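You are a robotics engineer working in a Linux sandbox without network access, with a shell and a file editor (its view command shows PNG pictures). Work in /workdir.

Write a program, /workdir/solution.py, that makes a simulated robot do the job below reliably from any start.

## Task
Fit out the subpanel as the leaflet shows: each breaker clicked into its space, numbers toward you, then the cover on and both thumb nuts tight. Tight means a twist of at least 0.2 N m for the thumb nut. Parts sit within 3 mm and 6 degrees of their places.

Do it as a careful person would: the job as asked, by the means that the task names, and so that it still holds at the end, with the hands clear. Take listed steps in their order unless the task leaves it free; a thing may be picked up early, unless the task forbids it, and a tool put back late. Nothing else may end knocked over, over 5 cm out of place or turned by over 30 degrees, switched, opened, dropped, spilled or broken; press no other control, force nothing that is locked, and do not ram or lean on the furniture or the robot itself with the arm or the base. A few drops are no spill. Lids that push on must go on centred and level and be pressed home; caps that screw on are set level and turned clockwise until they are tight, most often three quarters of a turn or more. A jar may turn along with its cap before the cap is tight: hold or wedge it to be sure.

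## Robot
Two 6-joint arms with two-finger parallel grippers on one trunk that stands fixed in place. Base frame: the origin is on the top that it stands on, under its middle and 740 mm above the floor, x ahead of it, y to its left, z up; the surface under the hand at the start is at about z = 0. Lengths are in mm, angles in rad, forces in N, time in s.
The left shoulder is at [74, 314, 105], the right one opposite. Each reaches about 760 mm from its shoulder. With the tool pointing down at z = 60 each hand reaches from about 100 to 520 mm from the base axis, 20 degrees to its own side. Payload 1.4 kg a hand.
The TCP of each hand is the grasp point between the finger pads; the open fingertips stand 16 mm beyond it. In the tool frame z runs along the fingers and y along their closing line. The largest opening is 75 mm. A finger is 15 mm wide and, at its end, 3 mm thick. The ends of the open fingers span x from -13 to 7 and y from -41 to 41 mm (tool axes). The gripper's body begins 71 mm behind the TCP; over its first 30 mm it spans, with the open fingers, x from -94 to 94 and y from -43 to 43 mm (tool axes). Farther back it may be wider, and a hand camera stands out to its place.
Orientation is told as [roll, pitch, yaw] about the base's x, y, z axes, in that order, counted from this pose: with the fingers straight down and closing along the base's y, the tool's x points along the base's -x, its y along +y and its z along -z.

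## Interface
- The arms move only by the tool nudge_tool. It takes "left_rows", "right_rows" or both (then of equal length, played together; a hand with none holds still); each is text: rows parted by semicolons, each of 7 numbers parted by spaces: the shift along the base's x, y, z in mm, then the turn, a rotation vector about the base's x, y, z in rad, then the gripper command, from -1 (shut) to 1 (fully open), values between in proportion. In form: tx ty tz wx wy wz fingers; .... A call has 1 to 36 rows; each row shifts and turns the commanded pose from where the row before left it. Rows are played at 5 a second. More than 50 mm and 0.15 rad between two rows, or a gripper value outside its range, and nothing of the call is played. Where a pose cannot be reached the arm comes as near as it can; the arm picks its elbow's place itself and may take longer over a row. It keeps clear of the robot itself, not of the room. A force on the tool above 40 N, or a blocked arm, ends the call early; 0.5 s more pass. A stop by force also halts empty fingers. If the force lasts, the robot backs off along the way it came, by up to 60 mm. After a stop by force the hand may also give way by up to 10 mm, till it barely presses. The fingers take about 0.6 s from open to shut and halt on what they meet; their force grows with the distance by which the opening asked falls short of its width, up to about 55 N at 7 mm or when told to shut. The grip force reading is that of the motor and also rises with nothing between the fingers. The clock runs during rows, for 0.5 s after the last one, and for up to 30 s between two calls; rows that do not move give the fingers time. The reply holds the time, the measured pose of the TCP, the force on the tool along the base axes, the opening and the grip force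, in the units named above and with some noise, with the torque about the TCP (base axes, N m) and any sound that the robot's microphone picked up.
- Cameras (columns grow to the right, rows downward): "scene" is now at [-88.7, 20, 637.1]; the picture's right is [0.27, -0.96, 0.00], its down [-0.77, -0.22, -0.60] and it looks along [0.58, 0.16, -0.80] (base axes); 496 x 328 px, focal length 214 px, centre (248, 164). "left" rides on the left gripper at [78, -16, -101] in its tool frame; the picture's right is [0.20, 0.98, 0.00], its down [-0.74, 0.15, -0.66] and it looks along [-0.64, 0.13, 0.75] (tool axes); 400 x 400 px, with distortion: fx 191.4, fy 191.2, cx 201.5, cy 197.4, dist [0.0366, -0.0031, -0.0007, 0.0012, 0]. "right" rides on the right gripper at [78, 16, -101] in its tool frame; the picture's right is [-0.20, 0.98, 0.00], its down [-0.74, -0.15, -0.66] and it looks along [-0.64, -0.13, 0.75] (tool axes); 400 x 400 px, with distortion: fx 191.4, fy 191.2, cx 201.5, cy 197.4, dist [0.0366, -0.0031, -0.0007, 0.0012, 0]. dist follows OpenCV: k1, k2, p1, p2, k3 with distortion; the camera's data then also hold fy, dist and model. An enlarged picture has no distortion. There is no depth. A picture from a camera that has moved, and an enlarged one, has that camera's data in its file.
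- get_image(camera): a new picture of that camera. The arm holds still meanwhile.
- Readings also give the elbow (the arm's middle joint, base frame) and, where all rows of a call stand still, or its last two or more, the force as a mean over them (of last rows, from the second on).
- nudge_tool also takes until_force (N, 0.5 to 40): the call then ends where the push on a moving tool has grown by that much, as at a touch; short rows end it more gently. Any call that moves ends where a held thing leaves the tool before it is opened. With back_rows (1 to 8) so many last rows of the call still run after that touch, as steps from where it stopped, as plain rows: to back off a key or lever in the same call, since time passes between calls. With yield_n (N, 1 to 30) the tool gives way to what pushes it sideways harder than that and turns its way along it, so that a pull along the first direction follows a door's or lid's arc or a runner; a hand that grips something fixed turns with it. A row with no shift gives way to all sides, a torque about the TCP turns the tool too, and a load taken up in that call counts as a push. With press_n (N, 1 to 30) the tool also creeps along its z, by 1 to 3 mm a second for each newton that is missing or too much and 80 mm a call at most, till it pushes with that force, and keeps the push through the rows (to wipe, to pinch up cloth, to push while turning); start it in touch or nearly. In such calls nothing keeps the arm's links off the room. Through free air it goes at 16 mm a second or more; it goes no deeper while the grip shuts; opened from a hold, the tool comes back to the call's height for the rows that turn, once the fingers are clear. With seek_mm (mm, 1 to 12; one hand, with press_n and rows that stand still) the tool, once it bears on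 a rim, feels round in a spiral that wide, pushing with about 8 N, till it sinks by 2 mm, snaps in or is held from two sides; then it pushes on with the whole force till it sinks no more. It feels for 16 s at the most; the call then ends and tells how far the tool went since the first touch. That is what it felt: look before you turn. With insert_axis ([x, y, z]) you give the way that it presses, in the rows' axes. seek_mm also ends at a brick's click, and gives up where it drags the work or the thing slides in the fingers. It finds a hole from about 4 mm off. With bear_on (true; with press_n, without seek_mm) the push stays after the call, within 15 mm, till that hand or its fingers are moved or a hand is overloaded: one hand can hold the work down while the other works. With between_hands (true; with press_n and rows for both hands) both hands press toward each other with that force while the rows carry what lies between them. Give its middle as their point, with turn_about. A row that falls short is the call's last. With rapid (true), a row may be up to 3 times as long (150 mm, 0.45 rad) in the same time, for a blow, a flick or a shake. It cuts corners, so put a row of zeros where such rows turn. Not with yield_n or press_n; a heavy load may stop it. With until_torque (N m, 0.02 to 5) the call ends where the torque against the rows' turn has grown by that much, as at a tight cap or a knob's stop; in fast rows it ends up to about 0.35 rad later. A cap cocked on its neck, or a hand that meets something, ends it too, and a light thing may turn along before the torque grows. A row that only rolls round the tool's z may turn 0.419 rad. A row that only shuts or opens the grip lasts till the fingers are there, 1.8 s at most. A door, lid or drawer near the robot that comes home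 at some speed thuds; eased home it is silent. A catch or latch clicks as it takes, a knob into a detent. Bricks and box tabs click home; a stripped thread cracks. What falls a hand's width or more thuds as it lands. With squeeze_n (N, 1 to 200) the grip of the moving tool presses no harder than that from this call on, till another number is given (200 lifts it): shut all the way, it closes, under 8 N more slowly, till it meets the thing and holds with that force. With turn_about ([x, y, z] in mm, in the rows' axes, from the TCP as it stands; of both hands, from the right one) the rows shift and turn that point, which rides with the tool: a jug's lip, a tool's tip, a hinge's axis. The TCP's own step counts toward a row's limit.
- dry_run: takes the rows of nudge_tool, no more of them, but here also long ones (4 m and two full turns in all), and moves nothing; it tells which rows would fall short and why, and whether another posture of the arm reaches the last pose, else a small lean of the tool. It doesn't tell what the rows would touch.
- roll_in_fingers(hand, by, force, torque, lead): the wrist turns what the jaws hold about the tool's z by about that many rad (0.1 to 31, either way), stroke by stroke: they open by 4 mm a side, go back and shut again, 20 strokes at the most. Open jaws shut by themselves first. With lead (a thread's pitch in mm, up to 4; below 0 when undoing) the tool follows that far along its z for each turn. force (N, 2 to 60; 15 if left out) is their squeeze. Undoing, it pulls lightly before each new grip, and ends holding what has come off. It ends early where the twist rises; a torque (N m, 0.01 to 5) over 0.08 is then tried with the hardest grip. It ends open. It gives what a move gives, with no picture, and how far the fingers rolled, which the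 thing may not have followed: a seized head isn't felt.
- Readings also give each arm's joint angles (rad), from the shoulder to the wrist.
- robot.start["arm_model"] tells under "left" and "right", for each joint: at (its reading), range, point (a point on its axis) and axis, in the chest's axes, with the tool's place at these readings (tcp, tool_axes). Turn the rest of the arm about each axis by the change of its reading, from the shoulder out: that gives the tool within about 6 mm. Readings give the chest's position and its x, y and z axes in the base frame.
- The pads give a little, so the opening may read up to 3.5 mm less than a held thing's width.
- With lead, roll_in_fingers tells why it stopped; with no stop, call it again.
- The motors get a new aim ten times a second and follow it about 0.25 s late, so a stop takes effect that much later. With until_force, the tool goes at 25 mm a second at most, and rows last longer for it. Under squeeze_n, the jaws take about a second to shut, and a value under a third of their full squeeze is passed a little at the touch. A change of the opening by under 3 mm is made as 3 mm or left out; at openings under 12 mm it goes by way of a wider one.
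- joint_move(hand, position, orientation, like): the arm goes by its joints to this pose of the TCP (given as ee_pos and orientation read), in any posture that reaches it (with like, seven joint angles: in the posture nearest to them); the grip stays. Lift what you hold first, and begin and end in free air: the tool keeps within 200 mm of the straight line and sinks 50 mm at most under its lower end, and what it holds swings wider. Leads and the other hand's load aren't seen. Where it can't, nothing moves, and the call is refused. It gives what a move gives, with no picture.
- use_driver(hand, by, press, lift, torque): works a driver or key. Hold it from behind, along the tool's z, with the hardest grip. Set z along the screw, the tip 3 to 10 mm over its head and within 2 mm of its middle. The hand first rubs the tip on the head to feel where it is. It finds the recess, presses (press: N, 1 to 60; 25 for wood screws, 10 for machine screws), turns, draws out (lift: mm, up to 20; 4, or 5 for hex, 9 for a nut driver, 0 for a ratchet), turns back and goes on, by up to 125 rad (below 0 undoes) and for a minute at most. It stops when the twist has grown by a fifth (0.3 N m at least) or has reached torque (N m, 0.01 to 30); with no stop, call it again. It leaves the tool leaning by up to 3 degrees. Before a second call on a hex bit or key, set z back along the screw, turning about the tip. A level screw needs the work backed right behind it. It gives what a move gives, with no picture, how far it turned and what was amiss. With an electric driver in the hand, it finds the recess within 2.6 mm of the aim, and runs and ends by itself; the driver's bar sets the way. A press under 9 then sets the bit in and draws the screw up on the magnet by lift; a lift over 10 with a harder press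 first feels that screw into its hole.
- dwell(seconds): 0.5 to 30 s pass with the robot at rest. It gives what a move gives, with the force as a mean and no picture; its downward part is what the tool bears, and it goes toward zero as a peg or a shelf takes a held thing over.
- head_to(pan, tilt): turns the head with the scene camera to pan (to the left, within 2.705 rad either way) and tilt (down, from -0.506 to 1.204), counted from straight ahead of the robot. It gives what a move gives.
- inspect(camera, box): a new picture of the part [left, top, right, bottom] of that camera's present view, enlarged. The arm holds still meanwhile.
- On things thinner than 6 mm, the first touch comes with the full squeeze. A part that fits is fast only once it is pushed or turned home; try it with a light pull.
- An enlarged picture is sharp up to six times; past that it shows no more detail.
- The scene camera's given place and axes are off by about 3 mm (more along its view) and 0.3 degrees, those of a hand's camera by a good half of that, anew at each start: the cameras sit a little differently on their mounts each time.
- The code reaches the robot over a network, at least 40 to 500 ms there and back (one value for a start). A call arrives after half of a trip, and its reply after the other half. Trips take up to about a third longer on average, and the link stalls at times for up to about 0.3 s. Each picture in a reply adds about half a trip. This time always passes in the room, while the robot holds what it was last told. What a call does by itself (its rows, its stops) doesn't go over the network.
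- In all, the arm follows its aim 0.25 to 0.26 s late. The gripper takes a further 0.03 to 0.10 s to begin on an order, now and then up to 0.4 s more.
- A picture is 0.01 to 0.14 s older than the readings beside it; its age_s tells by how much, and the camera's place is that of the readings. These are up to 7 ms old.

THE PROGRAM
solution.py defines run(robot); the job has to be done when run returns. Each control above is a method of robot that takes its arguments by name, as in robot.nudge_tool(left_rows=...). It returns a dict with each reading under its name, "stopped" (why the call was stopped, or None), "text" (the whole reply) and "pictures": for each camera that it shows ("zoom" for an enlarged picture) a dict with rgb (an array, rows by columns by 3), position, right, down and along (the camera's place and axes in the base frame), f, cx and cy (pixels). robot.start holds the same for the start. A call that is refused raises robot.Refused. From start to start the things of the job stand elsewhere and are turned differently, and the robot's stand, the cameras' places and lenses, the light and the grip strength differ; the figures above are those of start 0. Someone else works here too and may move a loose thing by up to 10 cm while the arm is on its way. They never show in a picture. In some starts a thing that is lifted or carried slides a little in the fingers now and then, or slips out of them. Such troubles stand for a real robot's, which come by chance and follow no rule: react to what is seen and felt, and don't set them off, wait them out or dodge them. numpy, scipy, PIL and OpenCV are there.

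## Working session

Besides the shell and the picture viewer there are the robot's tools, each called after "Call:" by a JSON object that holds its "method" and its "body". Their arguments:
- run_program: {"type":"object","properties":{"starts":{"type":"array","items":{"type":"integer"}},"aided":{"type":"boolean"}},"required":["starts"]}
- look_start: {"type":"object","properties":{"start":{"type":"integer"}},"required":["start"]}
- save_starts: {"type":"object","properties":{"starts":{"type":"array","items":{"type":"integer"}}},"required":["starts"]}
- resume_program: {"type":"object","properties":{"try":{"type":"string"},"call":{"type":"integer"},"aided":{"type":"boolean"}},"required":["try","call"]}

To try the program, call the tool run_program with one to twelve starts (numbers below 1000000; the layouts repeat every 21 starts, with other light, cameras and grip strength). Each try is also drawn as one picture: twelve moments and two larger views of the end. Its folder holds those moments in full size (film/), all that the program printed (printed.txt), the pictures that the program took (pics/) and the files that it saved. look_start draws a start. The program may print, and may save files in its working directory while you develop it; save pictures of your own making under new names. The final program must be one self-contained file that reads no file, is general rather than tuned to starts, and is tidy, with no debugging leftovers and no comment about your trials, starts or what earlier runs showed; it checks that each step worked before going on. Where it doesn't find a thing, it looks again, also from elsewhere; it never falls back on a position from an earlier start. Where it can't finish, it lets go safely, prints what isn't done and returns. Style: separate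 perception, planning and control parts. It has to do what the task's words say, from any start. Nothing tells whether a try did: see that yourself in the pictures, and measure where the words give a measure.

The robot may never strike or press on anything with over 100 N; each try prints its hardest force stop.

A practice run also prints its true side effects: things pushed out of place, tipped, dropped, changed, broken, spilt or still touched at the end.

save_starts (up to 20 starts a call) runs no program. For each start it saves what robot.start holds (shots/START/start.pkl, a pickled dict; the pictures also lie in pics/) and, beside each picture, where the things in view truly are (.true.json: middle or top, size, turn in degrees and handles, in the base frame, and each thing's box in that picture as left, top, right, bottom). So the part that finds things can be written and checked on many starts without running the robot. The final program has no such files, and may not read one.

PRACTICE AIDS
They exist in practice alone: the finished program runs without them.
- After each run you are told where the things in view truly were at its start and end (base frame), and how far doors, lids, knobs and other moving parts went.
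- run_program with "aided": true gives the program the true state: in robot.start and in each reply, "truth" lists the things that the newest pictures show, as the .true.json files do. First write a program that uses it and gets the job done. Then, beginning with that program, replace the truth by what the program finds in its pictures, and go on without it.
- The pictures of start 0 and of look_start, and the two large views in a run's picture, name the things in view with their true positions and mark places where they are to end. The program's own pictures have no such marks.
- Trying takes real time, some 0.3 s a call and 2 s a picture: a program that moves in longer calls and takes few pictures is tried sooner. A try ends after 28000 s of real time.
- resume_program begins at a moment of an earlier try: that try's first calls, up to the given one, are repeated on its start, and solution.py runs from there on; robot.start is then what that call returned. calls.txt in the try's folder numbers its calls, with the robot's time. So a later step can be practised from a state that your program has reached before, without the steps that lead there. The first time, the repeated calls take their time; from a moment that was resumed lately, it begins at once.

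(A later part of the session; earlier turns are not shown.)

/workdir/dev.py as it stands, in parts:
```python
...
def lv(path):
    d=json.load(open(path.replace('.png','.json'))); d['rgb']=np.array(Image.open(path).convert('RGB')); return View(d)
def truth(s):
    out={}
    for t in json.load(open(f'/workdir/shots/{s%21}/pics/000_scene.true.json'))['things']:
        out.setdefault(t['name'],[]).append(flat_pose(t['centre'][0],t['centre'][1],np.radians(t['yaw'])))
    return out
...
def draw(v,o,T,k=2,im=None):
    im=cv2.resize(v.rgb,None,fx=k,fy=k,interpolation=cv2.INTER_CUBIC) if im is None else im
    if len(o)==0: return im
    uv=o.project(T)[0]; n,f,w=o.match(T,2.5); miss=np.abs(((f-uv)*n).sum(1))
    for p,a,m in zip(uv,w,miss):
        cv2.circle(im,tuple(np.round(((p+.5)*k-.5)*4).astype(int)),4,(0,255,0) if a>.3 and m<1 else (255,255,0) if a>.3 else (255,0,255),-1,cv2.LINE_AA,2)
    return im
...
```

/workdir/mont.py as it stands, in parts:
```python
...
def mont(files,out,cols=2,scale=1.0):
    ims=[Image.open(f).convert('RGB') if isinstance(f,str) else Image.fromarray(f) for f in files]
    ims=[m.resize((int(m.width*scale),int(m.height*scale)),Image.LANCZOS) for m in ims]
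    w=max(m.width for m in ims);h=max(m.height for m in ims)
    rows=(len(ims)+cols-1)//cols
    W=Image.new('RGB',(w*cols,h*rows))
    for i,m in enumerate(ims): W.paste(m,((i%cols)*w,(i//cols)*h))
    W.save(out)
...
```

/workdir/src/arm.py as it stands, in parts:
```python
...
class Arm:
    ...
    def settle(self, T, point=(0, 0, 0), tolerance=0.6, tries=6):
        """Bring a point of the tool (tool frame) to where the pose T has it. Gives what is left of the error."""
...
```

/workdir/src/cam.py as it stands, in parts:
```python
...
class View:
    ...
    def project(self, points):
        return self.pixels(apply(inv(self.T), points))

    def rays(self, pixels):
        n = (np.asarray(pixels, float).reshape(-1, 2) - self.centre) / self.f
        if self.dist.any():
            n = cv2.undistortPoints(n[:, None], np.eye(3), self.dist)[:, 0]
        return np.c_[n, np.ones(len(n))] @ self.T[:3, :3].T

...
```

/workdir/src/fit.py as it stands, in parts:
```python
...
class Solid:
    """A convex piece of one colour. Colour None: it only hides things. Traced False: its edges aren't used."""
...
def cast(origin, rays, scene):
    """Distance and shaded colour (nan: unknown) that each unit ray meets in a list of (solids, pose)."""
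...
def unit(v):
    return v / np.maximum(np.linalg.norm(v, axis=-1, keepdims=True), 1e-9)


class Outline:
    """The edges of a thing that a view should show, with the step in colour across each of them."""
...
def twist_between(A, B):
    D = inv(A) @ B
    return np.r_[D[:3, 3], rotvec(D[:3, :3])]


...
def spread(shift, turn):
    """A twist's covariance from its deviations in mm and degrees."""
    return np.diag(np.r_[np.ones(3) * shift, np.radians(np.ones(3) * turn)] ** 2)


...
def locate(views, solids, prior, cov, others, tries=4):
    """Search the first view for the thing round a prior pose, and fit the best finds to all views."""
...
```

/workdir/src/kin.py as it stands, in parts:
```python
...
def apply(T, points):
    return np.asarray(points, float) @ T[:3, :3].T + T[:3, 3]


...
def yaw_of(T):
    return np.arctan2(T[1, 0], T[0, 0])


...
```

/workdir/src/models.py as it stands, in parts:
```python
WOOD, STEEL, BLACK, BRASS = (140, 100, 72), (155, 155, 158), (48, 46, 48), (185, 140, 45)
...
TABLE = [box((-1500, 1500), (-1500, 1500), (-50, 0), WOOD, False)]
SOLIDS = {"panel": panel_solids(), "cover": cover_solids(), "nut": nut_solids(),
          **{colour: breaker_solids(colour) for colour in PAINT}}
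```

```bash
cd /workdir && cat src/models.py src/arm.py src/plan.py; cat build.sh
```

```text
WOOD, STEEL, BLACK, BRASS = (140, 100, 72), (155, 155, 158), (48, 46, 48), (185, 140, 45)
PAINT = {"red": (190, 45, 40), "green": (45, 125, 60), "blue": (45, 80, 165),
         "yellow": (205, 165, 40), "white": (205, 200, 195)}
PITCH, SEAT_Z, RIM_Z, STUD_Z = 25.4, 26.0, 74.0, 90.0
SHOULDER_Z, BOSS_Z = 46.2, 62.4
STUDS = [(-108.0, -70.0), (85.0, 70.0)]


def panel_solids():
    solids = [box((-155, 155), (-107, 107), (0, 18), (172, 142, 95)),
              box((-134, 134), (-94, 94), (18, 21), (100, 100, 104), False),
              box((-108, 108), (-39, 39), (21, 26), (58, 56, 58), False),
              box((-104.1, 104.1), (9, 27.2), (25.9, 26.4), (195, 105, 58)),
              box((-101.3, 101.3), (-66.9, -48.6), (21, 22.1), (170, 166, 162)),
              box((-115, 49.5), (66.1, 76.1), (21, 33.5), (175, 172, 172))]
    for s in (-1, 1):
        solids += [box((s * 134.7, s * 132.1), (-89, 89), (18, RIM_Z), STEEL),
                   box((-129, 129), (s * 94.8, s * 92.2), (18, RIM_Z), STEEL),
                   box((-108, 108), (s * 39, s * 41.9), (21, 36.8), BLACK, s < 0)]
        solids += [box((s * 128.5, s * 135), (t * 88.5, t * 95), (18, RIM_Z), None) for t in (-1, 1)]
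    for x in (np.arange(8) - 3.5) * PITCH:
        solids.append(box((x - 0.6, x + 0.6), (12.1, 24.1), (26.4, 43), (150, 62, 32)))
    for x in (np.arange(7) - 3) * PITCH:
        solids.append(box((x - 0.5, x + 0.5), (-66.8, -48.7), (22, 22.12), (115, 112, 110)))
    for x, y in STUDS:
        solids += [cylinder(x, y, 8.1, (21, 74.4), STEEL), cylinder(x, y, 2.8, (74.4, STUD_Z), (235, 232, 230), 8)]
    return solids


def breaker_solids(colour):
    extra = PITCH / 2 if colour == "green" else 0.0
    w = 12 + extra
    return [box((-w, w), (-38, 38), (0, SHOULDER_Z), BLACK),
            box((-w, w), (-22, 22), (SHOULDER_Z, BOSS_Z), PAINT[colour]),
            box((3.8 - w, w - 3.8), (-2.8, 18.3), (61, BOSS_Z + 0.1), BLACK),
            box((5 - w, w - 5), (-0.4, 7.9), (BOSS_Z, 71), BLACK)] + [
        cylinder(x, -30.2, 3.6, (SHOULDER_Z, 47), (170, 168, 168), 8) for x in sorted({extra, -extra})]


def cover_solids():
    solids = [box((-45, 85), (-82, -58), (2, 3.1), (205, 198, 188)), box((-45, 85), (-58, -42), (2, 3.1), (215, 130, 35))]
    for s in (-1, 1):
        solids += [box((-135, 135), (s * 23.6, s * 95), (0, 3), STEEL), box((s * 103.2, s * 135), (-23.7, 23.7), (0, 3), STEEL),
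                   box((s * 103.2, s * 106.1), (-26.5, 26.5), (3, 20.8), STEEL),
                   box((-103.2, 103.2), (s * 23.6, s * 26.5), (3, 20.8), STEEL)]
    return solids + [cylinder(x, y, 4.1, (2, 3.05), (70, 55, 45), 12) for x, y in STUDS]


def nut_solids():
    return [cylinder(0, 0, 12.6, (0, 16), BRASS), cylinder(0, 0, 3.2, (15, 16.05), (60, 35, 15), 12)]


def gripper_solids(gap):
    """What the gripper hides from its own camera, in the tool frame."""
    finger = [(-13, 0, 17), (4, 0, 17), (-13, 4, 17), (4, 4, 17), (-15, 0, 0), (9, 0, 0), (-15, 8, 0), (9, 8, 0),
              (-60, 0, -71), (25, 0, -71), (-60, 45, -71), (25, 45, -71)]
    return [Solid([(x, s * (gap / 2 + y), z) for x, y, z in finger], None) for s in (-1, 1)] + [
        box((-90, 10), (-94, 94), (-130, -68), None)]


TABLE = [box((-1500, 1500), (-1500, 1500), (-50, 0), WOOD, False)]
SOLIDS = {"panel": panel_solids(), "cover": cover_solids(), "nut": nut_solids(),
          **{colour: breaker_solids(colour) for colour in PAINT}}
FULL_GAP = 75.0


class Arm:
    """One arm: where its tool truly is, and moves that allow for the friction in its joints."""

    DRAG = np.array([5, 18, 14, 11, 9, 9]) * 1e-3
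    PLAY = np.array([2.7, 0, 0, 0, 1.7, 0]) * 1e-3
    STIFFNESS = np.array([80, 80, 80, 10, 10, 10]) * 1e3

    def __init__(self, robot, side):
        self.robot, self.side = robot, side
        self.kin = Kinematics(robot.start["arm_model"][side], np.array(robot.start["chest position"], float))
        self.errors = np.zeros(12)
        self.errors_cov = np.diag([0.008, 0.012, 0.012, 0.045, 0.03, 0.045, 8, 8, 5, 3, 3, 2]) ** 2
        self.q, self.heard = None, ""
        self.read(robot.start)
        self.command, self.opening = self.motor.copy(), self.gap
        self.drag = np.array([self.DRAG, self.DRAG])
        self.camera = inv(self.reading) @ View(robot.start["pictures"][side]).T

    def read(self, reply):
        self.reply, side = reply, self.side
        turn = Rotation.from_euler("xyz", reply[side + "_orientation"]).as_matrix()
        self.reading = pose(turn @ TOOL_DOWN, reply[side + "_ee_pos"])
        angles = np.array(reply[side + "_joint angles"])[Kinematics.JOINTS]
        self.motor = np.clip(self.kin.inverse(self.reading)[0], angles - 0.001, angles + 0.001)
        self.q = self.motor if self.q is None else np.clip(self.q, self.motor - self.PLAY, self.motor + self.PLAY)
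        self.gap, self.force = reply[side + "_finger_gap"], np.array(reply[side + "_contact_force"])
        self.heard += " ".join(str(value) for key, value in reply.items() if "sound" in key)

    def pose(self, q=None, errors=None):
        """The tool's true pose at these link angles, as far as the pictures have taught it."""
        e = self.errors if errors is None else errors
        return pose(None, e[6:9]) @ self.kin.forward((self.q if q is None else q) + e[:6]) @ pose(None, e[9:])

    def solve(self, T):
        """The link angles that truly give this tool pose, and their margin to the arm's limits."""
        e = self.errors
        q, margin = self.kin.inverse(pose(None, -e[6:9]) @ T @ pose(None, -e[9:]))
        q = q - e[:6]
        return q, min(margin, self.kin.margin(q), (q[2] + self.kin.fore_bend - 0.1) / 3)

    def learn(self, tool, cov):
        """Take in that the tool is truly at this pose, known with this covariance."""
        here = self.pose()
        steps = np.diag([1e-4] * 6 + [0.1] * 6)
        H = np.stack([twist_between(here, self.pose(errors=self.errors + d)) / d.sum() for d in steps], 1)
        S = H @ self.errors_cov @ H.T + cov + spread(0.8, 0.25)
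        gain = self.errors_cov @ H.T @ np.linalg.inv(S)
        self.errors = self.errors + gain @ twist_between(here, tool)
        self.errors_cov = self.errors_cov - gain @ S @ gain.T

    def doubt(self):
        """The covariance of the tool's pose."""
        here = self.pose()
        steps = np.diag([1e-4] * 6 + [0.1] * 6)
        H = np.stack([twist_between(here, self.pose(errors=self.errors + d)) / d.sum() for d in steps], 1)
        return H @ self.errors_cov @ H.T + spread(1.5, 0.4)

    def send(self, commands, **options):
        """Play commanded joint angles, one set a row."""
        grip = np.clip(2 * self.opening / FULL_GAP - 1, -1, 1)
        for first in range(0, len(commands), 36):
            rows, last = [], self.kin.forward(self.command)
            for q in commands[first:first + 36]:
                T = self.kin.forward(q)
                step = np.r_[T[:3, 3] - last[:3, 3], rotvec(T[:3, :3] @ last[:3, :3].T), grip]
                rows.append(" ".join("%.5f" % value for value in step))
                last, self.command = T, q
            self.read(self.robot.nudge_tool(**{self.side + "_rows": ";".join(rows)}, **options))
            if self.reply["stopped"] or any("out of reach" in key for key in self.reply):
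                self.command = self.motor.copy()
                return False
        return True

    def lead(self, way):
        return (self.PLAY + np.where(way > 0, self.drag[0], self.drag[1])) * np.sign(way)

    def follow(self, path, speed=30.0, rest=1, **options):
        """Go through link angles at about so many mm a row, leading each joint by its friction."""
        commands, lead, at = [], self.command - self.q, self.q
        for goal in path:
            lead = np.where(np.abs(goal - at) > 0.0015, self.lead(goal - at), lead)
            start = commands[-1] if commands else self.command
            end = np.clip(goal + lead, self.kin.limits[:, 0] + 0.004, self.kin.limits[:, 1] - 0.004)
            T = self.kin.forward(np.linspace(start, end, 9))
            shift = np.linalg.norm(np.diff(T[:, :3, 3], axis=0), axis=1).max() * 8
            turn = max(np.linalg.norm(rotvec(a[:3, :3] @ b[:3, :3].T)) for a, b in zip(T, T[1:])) * 8
            count = int(max(shift / speed, turn / min(0.12, speed / 120), np.abs(end - start).max() / 0.15)) + 1
            commands += list(np.linspace(start, end, count + 1)[1:])
            at, self.q = goal, goal
        return self.send(commands + commands[-1:] * rest, **options)

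    def settle(self, T, point=(0, 0, 0), tolerance=0.6, tries=6):
        """Bring a point of the tool (tool frame) to where the pose T has it. Gives what is left of the error."""
        scale = np.array([1, 1, 0.5, 60, 60, 60])
        for attempt in range(tries + 1):
            here = self.pose()
            error = np.r_[apply(T, point) - apply(here, point), rotvec(T[:3, :3] @ here[:3, :3].T)]
            if np.linalg.norm(error * scale) < tolerance or attempt == tries:
                return error
            J = self.kin.jacobian(self.q + self.errors[:6], apply(here, point) - self.errors[6:9]) * scale[:, None]
            step = self.best_step(J, error * scale)
            if not step.any():
                return error
            goal, before = self.q + step, self.q
            if not self.follow([goal], rest=2):
                return error
            for j in np.flatnonzero(step):
                way = int(step[j] < 0)
                short = (goal[j] - self.q[j]) * np.sign(step[j])
                stuck = abs(self.q[j] - before[j]) < 0.001
                self.drag[way, j] = np.clip(self.drag[way, j] + (0.8 if stuck else 0.5) * short,
                                            0.2 * self.DRAG[j], 2.5 * self.DRAG[j])

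    @staticmethod
    def best_step(J, error):
        """The joint step that mends an error with the fewest joints, since each one that moves adds its own jerk."""
        jerk = np.linalg.norm(J, axis=0) * 0.0015
        best, least = np.zeros(6), error @ error
        for mask in range(1, 64):
            used = [j for j in range(6) if mask >> j & 1]
            step = np.zeros(6)
            step[used] = np.linalg.lstsq(J[:, used], error, rcond=None)[0]
            cost = np.sum((J @ step - error) ** 2) + np.sum(jerk[used] ** 2)
            if cost < least and np.abs(step[used]).min() > 0.0016:
                best, least = step, cost
        return best

    def line(self, T, start=None, spacing=8.0):
        """Link angles along the straight way to a tool pose, or None where that leaves the arm's reach."""
        start = self.pose() if start is None else start
        shift, turn = T[:3, 3] - start[:3, 3], rotvec(T[:3, :3] @ start[:3, :3].T)
        count = int(max(np.linalg.norm(shift) / spacing, np.linalg.norm(turn) / 0.08)) + 1
        solved = [self.solve(pose(rot(turn * s) @ start[:3, :3], start[:3, 3] + shift * s))
                  for s in np.arange(1, count + 1) / count]
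        return [q for q, _ in solved] if min(margin for _, margin in solved) > 0 else None

    def open_to(self, gap, rows=3, **options):
        self.opening = gap
        self.send([self.command] * rows, **options)

    def view(self, box=None):
        """A picture from the hand's camera, placed where the tool truly is."""
        if box is None:
            view = View(self.robot.get_image(camera=self.side)["pictures"][self.side])
        else:
            view = View(self.robot.inspect(camera=self.side, box=[int(v) for v in box])["pictures"]["zoom"])
        view.T = self.pose() @ self.camera
        return view
def leaflet_hull():
    return Solid([(x, y, z) for x in (-211, 211) for y, z in ((-98, 0), (98, 0), (30, 267), (44, 267))], None)


def breaker_hulls(colour):
    w = 24.8 if colour == "green" else 12.2
    return [box((-w, w), (-38, 38), (0, 47), None), box((-w, w), (-22, 22), (47, 71), None)]


HULLS = {"panel": [box((-155, 155), (-107, 107), (0, 18), None), box((-135, 135), (-95, 95), (18, 77), None)]
         + [box((x - 4, x + 4), (y - 4, y + 4), (77, 91), None) for x, y in STUDS],
         "cover": [box((-135, 135), (-95, 95), (0, 3), None), box((-106, 106), (-27, 27), (3, 21), None)],
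         "nut": [cylinder(0, 0, 13, (0, 16), None, 8)], "leaflet": [leaflet_hull()],
         **{colour: breaker_hulls(colour) for colour in PAINT}}


def load_balls(kind):
    """Balls (x, y, z, radius) that stand for a carried thing, in its own frame."""
    if kind == "cover":
        return np.array([(x, y, 1.5, 1.5) for x in np.linspace(-135, 135, 12) for y in np.linspace(-95, 95, 9)])
    if kind == "nut":
        return np.array([(x, y, 5, 5) for x in (-7, 7) for y in (-7, 7)])
    w = 19 if kind == "green" else 6
    return np.array([(x, y, z, 6) for x in (-w, 0, w) for y in (-33, -11, 11, 33) for z in (6, 23, 40)])


def hand_balls(gap, camera):
    """Balls (x, y, z, radius) that cover the gripper and its camera, in the tool frame."""
    finger = [(3, 2, 14, 2.5), (-5, 2, 14, 2.5), (3, 3, 5, 4), (-9, 3, 5, 4), (0, 5, -8, 7), (-13, 5, -8, 7),
              (-3, 9, -24, 10), (-22, 9, -24, 10), (-10, 15, -42, 15), (-36, 15, -42, 15),
              (-18, 22, -60, 20), (-52, 22, -60, 20)]
    balls = [(x, s * (gap / 2 + y), z, r) for x, y, z, r in finger for s in (-1, 1)]
    balls += [(x, y, -88, 19) for x in (-76, -44, -14) for y in np.linspace(-1, 1, 7) * (45 + gap * 0.43)]
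    balls += [(-44, 0, z, 36) for z in (-115, -145)]
    balls += [(*(camera + [6, 0, -8]), 22), (*(camera * 0.55 + [-10, 0, -58]), 14)]
    return np.array(balls, float)


class Planner:
    """Clearances and free ways for one arm among the things on the table."""

    def __init__(self, arm, things):
        self.arm, self.things = arm, things
        p = arm.kin.points
        wrist = apply(arm.kin.tool, arm.kin.wrist)
        self.arm_balls = [(1, np.array([(*(p[1] + (p[2] - p[1]) * s), 42) for s in (0.4, 0.6, 0.8, 1)])),
                          (2, np.array([(*(p[2] + (p[3] - p[2]) * s), 38) for s in (0.2, 0.4, 0.6, 0.8, 1)])),
                          (3, np.array([(*wrist, 42), (*(wrist + (p[4] - wrist) * 1.4), 36)]))]
        self.fixed = [(box((-75, 45), (-60, 60), (0, 25), None), np.eye(4)),
                      (box((-65, 15), (-35, 35), (0, 700), None), np.eye(4))]
        for y in (-1, 1):
            foot = pose(None, np.abs(arm.kin.base) * [1, y, 1])
            self.fixed += [(box((-45, 45), (-105, 105), (0, 22), None), foot), (cylinder(0, 0, 55, (0, 150), None, 8), foot)]

    def obstacles(self, ignore=()):
        """The planes of all convex obstacles in the base frame, and where each obstacle's planes begin."""
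        solids = self.fixed + [(hull, thing.T) for thing in self.things if thing not in ignore for hull in HULLS[thing.kind]]
        planes = [solid.planes @ inv(T) for solid, T in solids]
        return np.concatenate(planes), np.cumsum([0] + [len(p) for p in planes[:-1]])

    def clearance(self, path, gap, obstacles, load=None, tips=True):
        """For each set of link angles, the least distance from the arm, hand and load to anything."""
        arm, q = self.arm, np.atleast_2d(path)
        links, tool = pose(None, arm.errors[6:9]) @ arm.kin.links(q + arm.errors[:6]), arm.pose(q)
        hand = hand_balls(gap, arm.camera[:3, 3])
        groups = [(tool, hand if tips else hand[hand[:, 2] < -15])] + [(links[:, j], b) for j, b in self.arm_balls[1:]]
        if load is not None:
            groups.append((tool @ load[1], load_balls(load[0])))
        centres = np.concatenate([b[:, :3] @ T[:, :3, :3].transpose(0, 2, 1) + T[:, None, :3, 3] for T, b in groups], 1)
        radii = np.concatenate([b[:, 3] for _, b in groups])
        planes, starts = obstacles
        apart = np.maximum.reduceat(centres @ planes[:, :3].T + planes[:, 3], starts, axis=2).min(2)
        return (np.minimum(apart, centres[..., 2]) - radii).min(1)

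    def reach(self, T, most=1.3):
        """Link angles for the tool pose, leaning outward as little as its reach demands."""
        out = unit((T[:3, 3] - self.arm.kin.base) * [1, 1, 0])
        for lean in np.arange(0, most + 0.01, 0.04):
            q, margin = self.arm.solve(pose(rot(np.cross(out, UP) * lean) @ T[:3, :3], T[:3, 3]))
            if margin > 0.04:
                return q
        return None

    def route(self, start, goal, gap, load=None, ignore=(), room=22.0):
        """Link angles to pass through from start to goal, keeping room round the arm. None: no way found."""
        obstacles, limits = self.obstacles(ignore), self.arm.kin.limits
        ends = np.array([start, goal])
        at_ends = self.clearance(ends, gap, obstacles, load)
        lever = np.array([400, 450, 350, 240, 200, 120])

        def free(a, b):
            path = np.linspace(a, b, int(np.linalg.norm((b - a) * lever) / 14) + 2)
            away = np.linalg.norm((path[:, None] - ends) * lever, axis=2)
            needed = np.minimum(room, (at_ends - 1 + 0.12 * away).min(1))
            return (self.clearance(path, gap, obstacles, load) >= needed).all()

        def lifted(q):
            T = self.arm.pose(q)
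            inward = unit((self.arm.kin.base - T[:3, 3]) * [1, 1, 0])
            found = [self.reach(pose(None, UP * up + inward * back) @ T)
                     for back in (0, 70, 140) for up in (40, 90, 150, 220)]
            return [q] + [v for v in found if v is not None and free(q, v)]

        def length(path):
            return np.linalg.norm(np.diff(path, axis=0) * lever, axis=1).sum()

        if free(start, goal):
            return [goal]
        firsts, lasts = lifted(start), lifted(goal)
        for a, b in sorted(((a, b) for a in firsts for b in lasts), key=lambda v: length([start, *v, goal])):
            if free(a, b):
                return [v for v in (a, b) if v is not start and v is not goal] + [goal]
        random, ways = np.random.default_rng(0), []
        for _ in range(150):
            via = start + (goal - start) * random.uniform() + random.normal(size=6) * [0.3, 0.4, 0.4, 0.4, 0.3, 0.3]
            via = np.clip(via - [0, 0.3, 0, 0, 0, 0], limits[:, 0] + 0.1, limits[:, 1] - 0.1)
            if self.arm.solve(self.arm.pose(via))[1] > 0.05:
                a = next((v for v in firsts if free(v, via)), None)
                b = None if a is None else next((v for v in lasts if free(via, v)), None)
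                if b is not None:
                    ways.append([v for v in (a, via, b) if v is not start and v is not goal] + [goal])
            if len(ways) > 3:
                break
        return min(ways, key=lambda way: length([start] + way), default=None)
#!/bin/bash
cd /workdir; cat src/kin.py src/cam.py src/fit.py src/models.py src/arm.py src/plan.py "$@" > solution.py; python3 -c "import solution"
```

```bash
cd /workdir && cat dev.py exp0.py exp.py mont.py; ls runs runs/009_start33 runs/009_start33/pics; cat runs/009_start33/printed.txt; cat runs/009_start33/calls.txt
```

```text
import json, glob, pickle, os, sys
from PIL import Image
def load_src(*names):
    for n in names: exec(compile(open(f'/workdir/src/{n}.py').read(),f'src/{n}.py','exec'),globals())
load_src('kin','cam')
np.set_printoptions(precision=2,suppress=True,linewidth=170)
from mont import mont
def lv(path):
    d=json.load(open(path.replace('.png','.json'))); d['rgb']=np.array(Image.open(path).convert('RGB')); return View(d)
def truth(s):
    out={}
    for t in json.load(open(f'/workdir/shots/{s%21}/pics/000_scene.true.json'))['things']:
        out.setdefault(t['name'],[]).append(flat_pose(t['centre'][0],t['centre'][1],np.radians(t['yaw'])))
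    return out
def ortho(v,T,z,xr,yr,k=3,grid=20):
    xs=np.arange(xr[0],xr[1],1/k); ys=np.arange(yr[1],yr[0],-1/k)
    X,Y=np.meshgrid(xs,ys); P=apply(T,np.stack([X,Y,np.full_like(X,z)],-1))
    uv=v.project(P).astype(np.float32)
    im=cv2.remap(v.rgb,uv[...,0],uv[...,1],cv2.INTER_CUBIC)
    if grid:
        for x in range(int(np.ceil(xr[0]/grid))*grid,xr[1],grid):
            c=int((x-xr[0])*k); cv2.line(im,(c,0),(c,8),(0,255,0)); cv2.putText(im,str(x),(c-8,18),0,0.33,(0,255,0))
        for y in range(int(np.ceil(yr[0]/grid))*grid,yr[1],grid):
            c=int((yr[1]-y)*k); cv2.line(im,(0,c),(8,c),(0,255,0)); cv2.putText(im,str(y),(10,c+3),0,0.33,(0,255,0))
    return im
load_src('fit','models')
def draw(v,o,T,k=2,im=None):
    im=cv2.resize(v.rgb,None,fx=k,fy=k,interpolation=cv2.INTER_CUBIC) if im is None else im
    if len(o)==0: return im
    uv=o.project(T)[0]; n,f,w=o.match(T,2.5); miss=np.abs(((f-uv)*n).sum(1))
    for p,a,m in zip(uv,w,miss):
        cv2.circle(im,tuple(np.round(((p+.5)*k-.5)*4).astype(int)),4,(0,255,0) if a>.3 and m<1 else (255,255,0) if a>.3 else (255,0,255),-1,cv2.LINE_AA,2)
    return im
CAM_IN_TOOL={'left':pose(rot(np.radians([-34.4,-27.96,74.7])),(78.0,-16.3,-100.5)),'right':pose(rot(np.radians([-29.53,-36.22,96.83])),(77.6,15.9,-101.4))}
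import pickle
np.set_printoptions(precision=1,suppress=True,linewidth=160)
class Thing:
    def __init__(s,kind,T): s.kind,s.T=kind,T
def things_of(robot):
    names={'kitchen subpanel':'panel','panel cover':'cover','thumb nut':'nut','subpanel leaflet':'leaflet'}
    return [Thing(names.get(t['name'],t['name'].split()[0]),flat_pose(*t['centre'][:2],np.radians(t['yaw']))) for t in robot.start['truth']]
def gripT(side,lean,z,y=0.):
    return pose(rot([0,lean*side,0])@np.diag([side,-side,-1.]),(0,y,z))
def dg(t): return np.r_[t[:3],np.degrees(t[3:])]
def run(robot):
    for side,s in (('left',1),('right',-1)):
        arm=Arm(robot,side)
        q=arm.q.copy(); q[1:]=[-0.1,1.65,1.3,np.pi/2,0]
        q2=q.copy(); q2[0]=-1.7
        print(arm.follow([q,q2],speed=45), arm.pose()[:3,3],[k for k in arm.reply if not k.startswith(('left_','right_'))][3:-4])
    for pan in (0.45,-0.45):
        robot.head_to(pan=pan,tilt=0.95)
        robot.get_image(camera='scene')
        for x in (0,228):
            for y in (0,151):
                robot.inspect(camera='scene',box=[x,y,x+268,y+177])
import sys
from PIL import Image
def mont(files,out,cols=2,scale=1.0):
    ims=[Image.open(f).convert('RGB') if isinstance(f,str) else Image.fromarray(f) for f in files]
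    ims=[m.resize((int(m.width*scale),int(m.height*scale)),Image.LANCZOS) for m in ims]
    w=max(m.width for m in ims);h=max(m.height for m in ims)
    rows=(len(ims)+cols-1)//cols
    W=Image.new('RGB',(w*cols,h*rows))
    for i,m in enumerate(ims): W.paste(m,((i%cols)*w,(i//cols)*h))
    W.save(out)
if __name__=='__main__':
    mont(sys.argv[4:],sys.argv[1],int(sys.argv[2]),float(sys.argv[3]))
runs:
002_start1
003_start0
004_start10
004_start12
004_start14
004_start17
004_start2
004_start7
005_start0
006_start0
007_start0
007_start14
007_start9
008_start0
009_start22
009_start24
009_start25
009_start27
009_start31
009_start32
009_start33
009_start35
009_start36
009_start38
009_start39

runs/009_start33:
calls.txt
film
film.png
pics
printed.txt
solution.py

runs/009_start33/pics:
000_left.json
000_left.png
000_right.json
000_right.png
000_scene.json
000_scene.png
005_scene.json
005_scene.png
006_zoom.json
006_zoom.png
007_zoom.json
007_zoom.png
008_zoom.json
008_zoom.png
009_zoom.json
009_zoom.png
011_scene.json
011_scene.png
012_zoom.json
012_zoom.png
013_zoom.json
013_zoom.png
014_zoom.json
014_zoom.png
015_zoom.json
015_zoom.png
True [ 25.  567.5 198.7] ["left joints allow a turn about the tool's z of", 'chest position']
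False [ 260.8 -453.6  198. ] ["right joints allow a turn about the tool's z of", 'the right forearm leant on something, up to 38 N', 'chest position', 'chest axes', 'head pan, tilt']
1 4.0 s nudge_tool
2 6.7 s nudge_tool
3 7.9 s head_to
4 8.0 s get_image
5 8.1 s inspect
6 8.2 s inspect
7 8.3 s inspect
8 8.4 s inspect
9 10.1 s head_to
10 10.2 s get_image
11 10.3 s inspect
12 10.4 s inspect
13 10.5 s inspect
14 10.6 s inspect
```

View /workdir/start0/pics/000_scene.png

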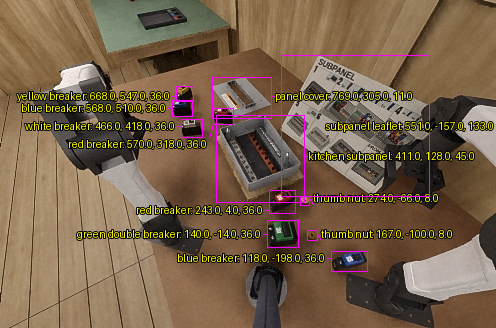

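```bash
cd /workdir && python3 mont.py /tmp/m.png 2 1.5 runs/009_start33/pics/000_scene.png runs/009_start33/pics/005_scene.png runs/009_start33/pics/011_scene.png runs/009_start33/pics/000_right.png; python3 -c "
import dev
for k,v in dev.truth(33).items():
  for T in v: print(k,T[:2,3],dev.np.degrees(dev.yaw_of(T)))
"
```

```text
kitchen subpanel [364. 277.] -143.0
panel cover [661. 458.] -134.0
green double breaker [  2. 188.] -125.00000000000001
red breaker [416. 510.] -140.0
red breaker [185. 168.] -131.0
blue breaker [137. -31.] -141.0
blue breaker [507. 680.] -125.00000000000001
white breaker [460. 595.] -102.0
yellow breaker [590. 713.] -151.0
thumb nut [265.  63.] -161.0
thumb nut [43. 89.] -142.0
subpanel leaflet [534.  25.] -122.0
```

View /tmp/m.png

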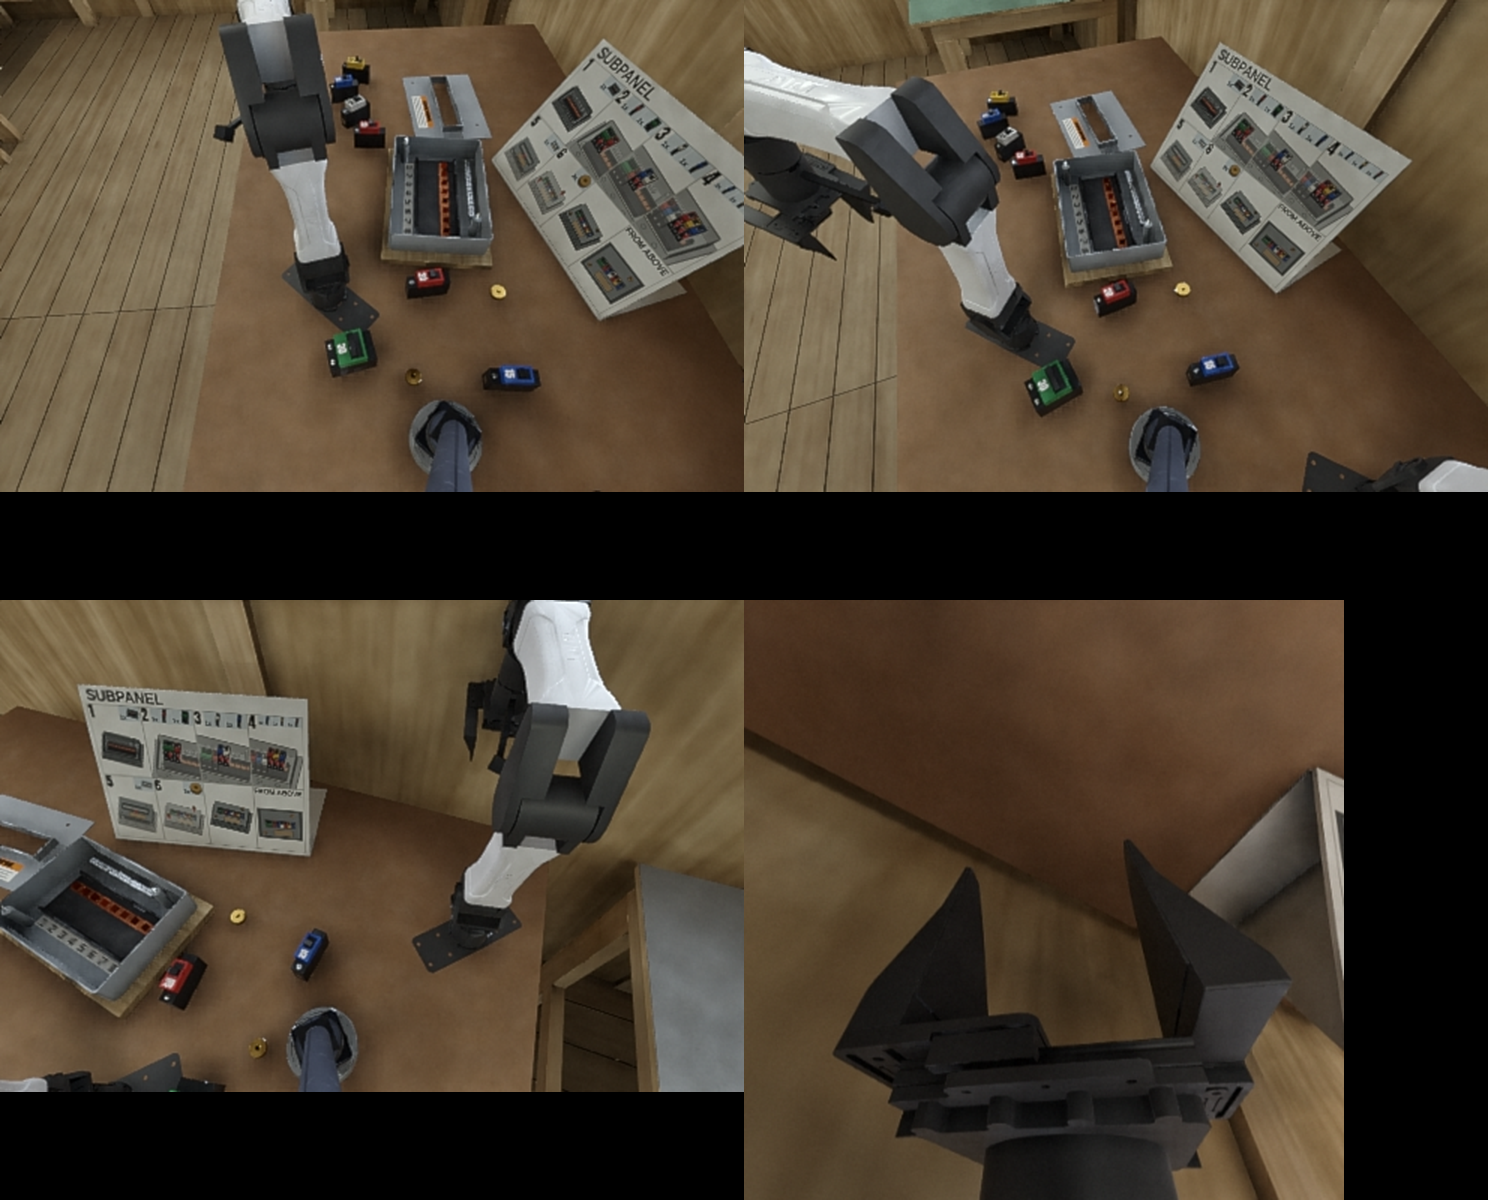

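```bash
cd /workdir
python3 mont.py /tmp/m.png 3 1.0 runs/009_start22/pics/006_zoom.png runs/009_start22/pics/008_zoom.png runs/009_start22/pics/009_zoom.png runs/009_start25/pics/006_zoom.png runs/009_start25/pics/008_zoom.png runs/009_start25/pics/009_zoom.png runs/009_start38/pics/012_zoom.png runs/009_start38/pics/014_zoom.png runs/009_start38/pics/013_zoom.png; cat runs/009_start22/pics/006_zoom.json; python3 -c "
from PIL import Image; print(Image.open('runs/009_start22/pics/006_zoom.png').size)"
```

```text
{"position": [-94.6, 31.7, 635.2], "right": [0.4365, -0.8997, 0.0], "down": [-0.7324, -0.3553, -0.5808], "along": [0.5225, 0.2535, -0.8141], "f": 418.2, "cx": 459.0, "cy": 303.5, "age_s": 0.024}(496, 328)
```

View /tmp/m.png

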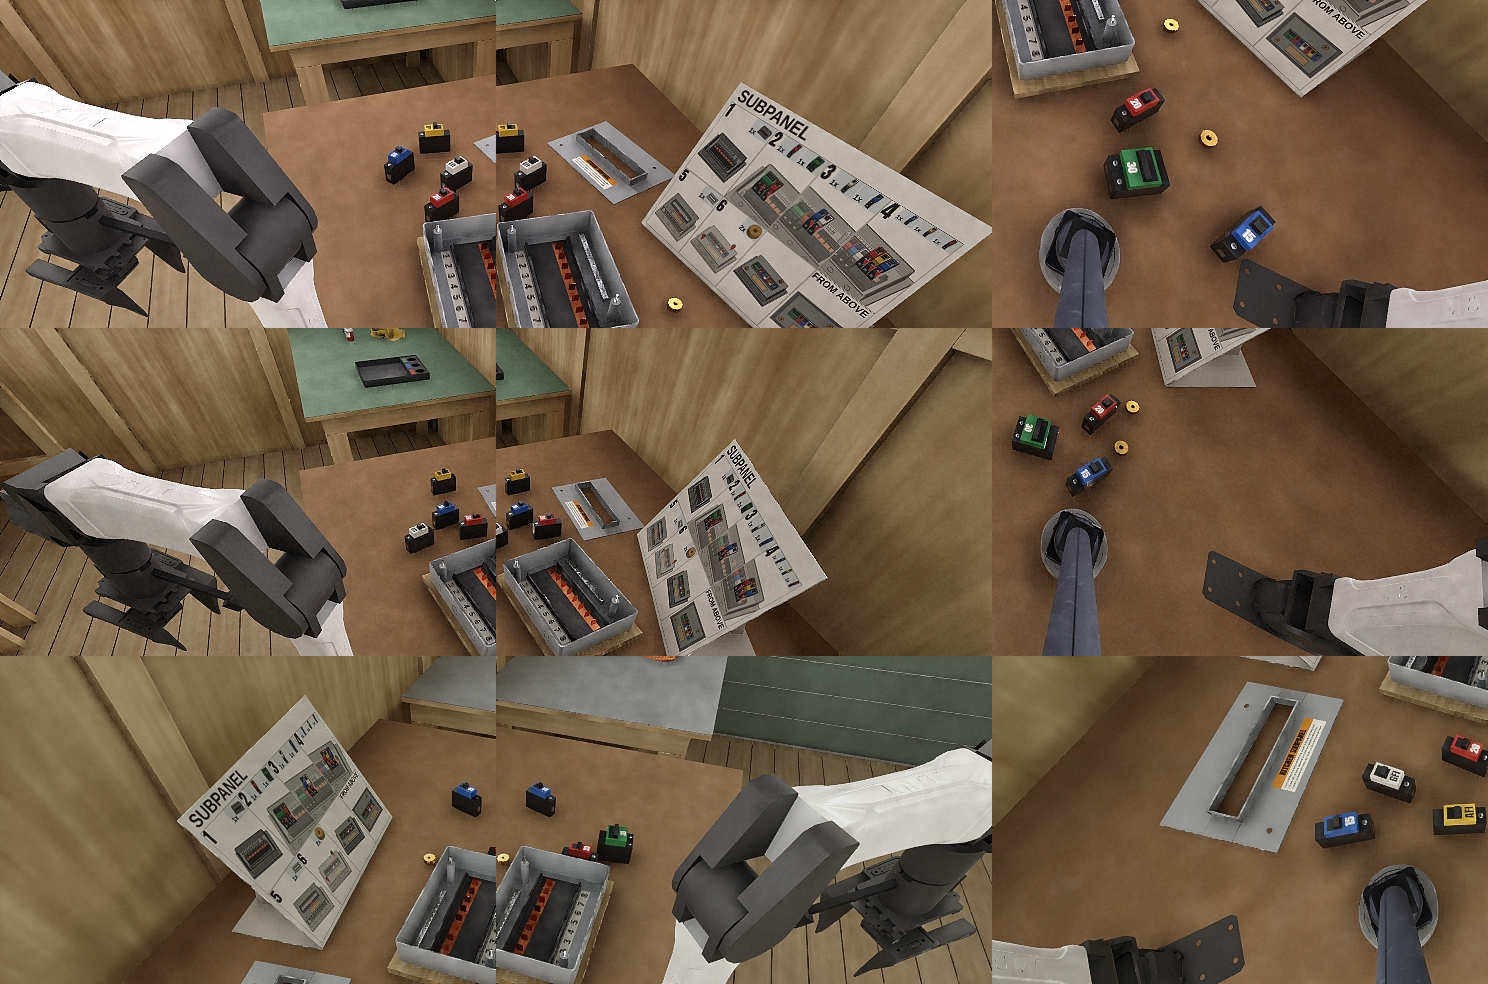

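```bash
cd /workdir && cat > t1.py <<'E'
from dev import *
import time
def leaflet_solids():
    return [Solid([(x,y+d,z) for x in (-210,210) for y,z in ((-97,0),(37,265)) for d in (0,2)],(175,172,160))]
SOLIDS['leaflet']=leaflet_solids()
names={'kitchen subpanel':'panel','panel cover':'cover','thumb nut':'nut','subpanel leaflet':'leaflet'}
col={}
ims=[]
for s in (22,24,25,27,31,32,33,35,36,38,39):
    fs=sorted(glob.glob(f'runs/009_start{s}/pics/0*_*.png'))[3:]
    vs=[lv(f) for f in fs]
    th=[(names.get(k,k.split()[0]),T) for k,v in truth(s).items() for T in v]
    for i,(k,T) in enumerate(th):
        big=k in('panel','cover','leaflet')
        cand=[v for v,f in zip(vs,fs) if ('scene' in f)==big]
        v=min(cand,key=lambda v:np.abs((v.project(apply(T,[0,0,30]))-v.size/2)/v.size).max())
        oth=[(SOLIDS[kk],TT) for j,(kk,TT) in enumerate(th) if j!=i]+[(TABLE,np.eye(4))]
        f=locate([v],SOLIDS[k],T,spread([6,6,.5],[.1,.1,1]),lambda T:oth,tries=2)
        print(s,k,twist_between(T,f.T)[[0,1,5]]*[1,1,57],round(f.support,2),f.count) if k=='leaflet' or f.support<.6 else 0
        uv=v.project(apply(f.T,np.concatenate([x.vertices for x in SOLIDS[k]])))
        lo,hi=np.maximum(uv.min(0)-3,0).astype(int),np.minimum(uv.max(0)+3,v.size-1).astype(int)
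        g=np.stack(np.meshgrid(np.arange(lo[0],hi[0]),np.arange(lo[1],hi[1])),-1).reshape(-1,2)
        r=unit(v.rays(g)); d,c=cast(v.T[:3,3],r,[(SOLIDS[k],f.T)]); d2,c2=cast(v.T[:3,3],r,oth)
        own=d<d2
        c[~own]=c2[~own]
        ok=own|(np.abs(c-WOOD).sum(1)<1)
        for u in np.unique(np.nan_to_num(c[ok]).round(),axis=0):
            m=ok&(np.abs(c-u).sum(1)<2)
            if m.sum()>25: col.setdefault((k if tuple(u)!=WOOD else 'wood',tuple(u.astype(int).tolist())),[]).append(np.median(v.rgb[g[m,1],g[m,0]],0))
        if k=='leaflet' and len(ims)<4: ims.append(draw(v,Outline(v,SOLIDS[k],f.T,oth),f.T,1))
for k in sorted(col):
    a=np.array(col[k])
    if len(a)>4:
        ch=(a+8)/(a+8).sum(1,keepdims=True)
        print(k,len(a),np.median(a,0),'bright',a.mean(1).min().round(),a.mean(1).max().round(),'chroma',ch.mean(0)*100,ch.std(0)*100)
mont(ims,'/tmp/m.png',2,1.3)
E
time python3 t1.py
```

```text
22 leaflet [-9.68 24.76 -0.68] 0.75 116
24 leaflet [-2.71 14.64 -0.12] 0.7 96
25 leaflet [-5.14 14.81 -0.15] 0.69 96
27 leaflet [ 3.04 13.82  0.35] 0.79 130
31 leaflet [-5.31 19.28 -0.24] 0.7 132
32 leaflet [-6.98 19.62 -0.33] 0.61 133
33 leaflet [-3.34 19.78 -0.07] 0.73 134
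35 blue [0. 0. 0.] 0.0 69
35 leaflet [ 4.63  3.08 -0.05] 0.9 105
36 leaflet [-2.44 19.68 -0.22] 0.69 115
38 nut [0. 0. 0.] 0.0 0
38 leaflet [ 4.76 14.99 -0.06] 0.63 99
39 leaflet [-1.27  8.59  0.09] 0.83 134
('blue', (31, 54, 112)) 22 [27.5 45.  87. ] bright 39.0 92.0 chroma [19.85 29.12 51.03] [3.6  1.13 4.59]
('blue', (33, 31, 33)) 22 [23.5 18.5 16. ] bright 10.0 57.0 chroma [38.01 32.59 29.4 ] [2.   0.55 1.74]
('blue', (45, 80, 165)) 22 [ 66.    84.5  130.75] bright 58.0 122.0 chroma [24.85 30.65 44.5 ] [3.57 0.77 4.04]
('blue', (48, 46, 48)) 22 [39.   38.25 42.5 ] bright 26.0 61.0 chroma [32.16 32.47 35.37] [1.24 0.48 1.35]
('blue', (170, 168, 168)) 5 [86.  90.  98.5] bright 72.0 129.0 chroma [32.11 32.9  34.99] [0.49 0.25 0.44]
('cover', (105, 105, 107)) 11 [84.5 80.5 79. ] bright 61.0 97.0 chroma [34.65 33.14 32.21] [0.86 0.36 0.81]
('cover', (155, 155, 158)) 11 [132. 136. 137.] bright 115.0 157.0 chroma [33.52 33.24 33.24] [0.73 0.25 0.65]
('cover', (205, 198, 188)) 11 [200. 196. 189.] bright 167.0 239.0 chroma [34.53 33.5  31.97] [0.55 0.24 0.5 ]
('cover', (215, 130, 35)) 11 [143. 105.  61.] bright 92.0 109.0 chroma [45.27 34.22 20.51] [2.03 0.77 2.37]
('green', (31, 85, 41)) 11 [31.  59.  32.5] bright 26.0 61.0 chroma [25.3  46.88 27.82] [1.89 1.68 0.65]
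('green', (33, 31, 33)) 11 [22. 17. 14.] bright 13.0 30.0 chroma [39.28 33.06 27.66] [1.45 0.46 1.1 ]
('green', (45, 125, 60)) 11 [ 52. 103.  69.] bright 57.0 88.0 chroma [25.31 44.91 29.77] [0.92 1.12 0.8 ]
('green', (48, 46, 48)) 11 [27. 28. 26.] bright 20.0 32.0 chroma [33.14 34.51 32.35] [1.21 1.29 0.99]
('green', (170, 168, 168)) 9 [87.5 85.5 83.5] bright 64.0 141.0 chroma [33.57 33.45 32.98] [0.76 0.4  0.9 ]
('leaflet', (119, 117, 109)) 5 [115. 110. 103.] bright 100.0 127.0 chroma [35.48 33.7  30.82] [0.35 0.22 0.38]
('leaflet', (144, 142, 132)) 11 [142. 142. 135.] bright 113.0 170.0 chroma [34.39 33.69 31.91] [0.67 0.25 0.59]
('leaflet', (175, 172, 160)) 11 [155.5 141.  120. ] bright 110.0 195.0 chroma [36.39 33.69 29.92] [0.78 0.23 0.75]
('nut', (126, 95, 31)) 21 [54. 33.  9.] bright 23.0 54.0 chroma [51.95 32.81 15.24] [3.07 1.15 2.65]
('nut', (185, 140, 45)) 21 [183. 158.  90.] bright 59.0 209.0 chroma [42.95 35.83 21.22] [2.08 0.46 1.89]
('panel', (33, 31, 33)) 10 [19.   19.   19.75] bright 7.0 30.0 chroma [33.96 32.76 33.27] [1.54 0.93 1.53]
('panel', (48, 46, 48)) 11 [25. 24. 25.] bright 15.0 34.0 chroma [33.34 32.84 33.82] [1.   0.45 1.02]
('panel', (58, 56, 58)) 11 [41. 37. 38.] bright 32.0 52.0 chroma [34.72 32.42 32.86] [0.87 0.4  0.85]
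('panel', (100, 100, 104)) 11 [61. 63. 66.] bright 52.0 82.0 chroma [33.05 33.17 33.78] [0.82 0.29 0.78]
('panel', (102, 42, 22)) 10 [57.5 14.5  2.5] bright 10.0 73.0 chroma [66.16 20.73 13.12] [6.44 4.97 2.79]
('panel', (105, 105, 107)) 11 [86. 82. 82.] bright 69.0 116.0 chroma [33.68 33.27 33.04] [0.69 0.25 0.64]
('panel', (117, 97, 65)) 11 [81. 63. 42.] bright 46.0 82.0 chroma [43.33 33.61 23.06] [1.04 0.47 0.8 ]
('panel', (119, 117, 117)) 10 [45.75 44.5  46.5 ] bright 25.0 79.0 chroma [33.05 33.28 33.67] [1.24 0.63 1.39]
('panel', (155, 155, 158)) 11 [128. 125. 125.] bright 118.0 167.0 chroma [34.07 33.14 32.79] [0.68 0.24 0.66]
('panel', (170, 166, 162)) 11 [112. 113. 111.] bright 78.0 137.0 chroma [34.01 33.43 32.55] [0.67 0.24 0.68]
('panel', (172, 142, 95)) 11 [100.  86.  62.] bright 74.0 103.0 chroma [40.79 33.99 25.22] [0.9  0.31 0.77]
('panel', (175, 172, 172)) 11 [100.   98.5  98.5] bright 54.0 137.0 chroma [33.44 33.22 33.34] [0.92 0.33 0.83]
('panel', (195, 105, 58)) 11 [121.  72.  49.] bright 63.0 132.0 chroma [46.6  30.28 23.12] [1.15 0.62 0.87]
('red', (33, 31, 33)) 22 [19.  14.5 13. ] bright 10.0 31.0 chroma [39.07 31.9  29.03] [2.01 0.54 1.86]
('red', (48, 46, 48)) 22 [40.5 31.5 30.5] bright 24.0 61.0 chroma [38.07 31.09 30.84] [1.99 0.99 1.34]
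('red', (129, 31, 27)) 22 [97.25 25.   21.5 ] bright 38.0 77.0 chroma [63.25 19.71 17.04] [2.01 0.82 1.33]
('red', (190, 45, 40)) 22 [142.   66.   59.5] bright 75.0 112.0 chroma [51.3  25.16 23.55] [3.55 1.62 2.  ]
('white', (33, 31, 33)) 11 [19. 16. 14.] bright 11.0 26.0 chroma [37.73 32.51 29.76] [1.34 0.59 1.25]
('white', (48, 46, 48)) 11 [43.5 41.  41.5] bright 23.0 53.0 chroma [34.92 32.9  32.17] [1.01 0.49 0.84]
('white', (139, 136, 133)) 11 [128. 119. 118.] bright 110.0 177.0 chroma [35.11 33.39 31.5 ] [0.71 0.25 0.64]
('white', (205, 200, 195)) 11 [194.  188.  179.5] bright 153.0 214.0 chroma [34.12 33.33 32.56] [0.59 0.2  0.58]
('wood', (140, 100, 72)) 132 [96.   72.   49.75] bright 42.0 112.0 chroma [43.29 32.83 23.88] [1.32 0.48 1.12]
('yellow', (33, 31, 33)) 11 [18. 15. 12.] bright 12.0 31.0 chroma [38.44 32.35 29.2 ] [1.86 0.46 1.72]
('yellow', (48, 46, 48)) 11 [52. 44. 37.] bright 19.0 60.0 chroma [38.28 33.72 27.99] [1.69 1.03 2.04]
('yellow', (139, 112, 27)) 11 [126.  98.  32.] bright 67.0 137.0 chroma [48.16 37.75 14.09] [1.01 0.45 0.85]
('yellow', (205, 165, 40)) 11 [176.  151.5  85.5] bright 116.0 192.0 chroma [42.24 36.28 21.48] [1.04 0.85 1.69]
real	0m12.057s
user	0m12.084s
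sys	0m0.490s
```

```bash
cd /workdir && cat > t2.py <<'E'
from dev import *
from scipy.optimize import minimize
data=[]
for s in (22,24,25,27,31,32,33,35,36,38,39):
    fs=sorted(glob.glob(f'runs/009_start{s}/pics/0*_scene.png'))[1:]
    t=truth(s); T=t['subpanel leaflet'][0]; P=t['kitchen subpanel'][0]
    v=min([lv(f) for f in fs],key=lambda v:np.abs((v.project(apply(T,[0,0,130]))-v.size/2)/v.size).max())
    data.append((v,T))
def model(p): return [Solid([(x,y+d,z) for x in (-p[3],p[3]) for y,z in ((p[0],0),(p[1],p[2])) for d in (0,2)],(170,160,145))]
def cost(p):
    m=model(p); c=0
    for v,T in data:
        f=settle([v],m,T,T,spread([4,4,2],[.3,.3,.6]),lambda T:[(TABLE,np.eye(4))],8)
        c+=f.support-0.0005*np.sum(twist_between(T,f.T)[:2]**2)
    return -c/len(data)
best=min(((cost([a,b,h,210]),a,b,h) for a in (-97,-90) for b in (37,45,55,65) for h in (255,265,275)))
print(best)
r=minimize(cost,[*best[1:],210],method='Nelder-Mead',options=dict(maxfev=80,initial_simplex=np.array([*best[1:],210])+np.r_[np.zeros((1,4)),np.eye(4)*4]))
print(r.x,r.fun)
E
time python3 t2.py
```

```text
(np.float64(-0.9245958770425375), -97, 55, 265)
[-95.27  54.08 264.5  211.7 ] -0.9499075754425103
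real	0m9.220s
user	0m9.330s
sys	0m0.068s
```

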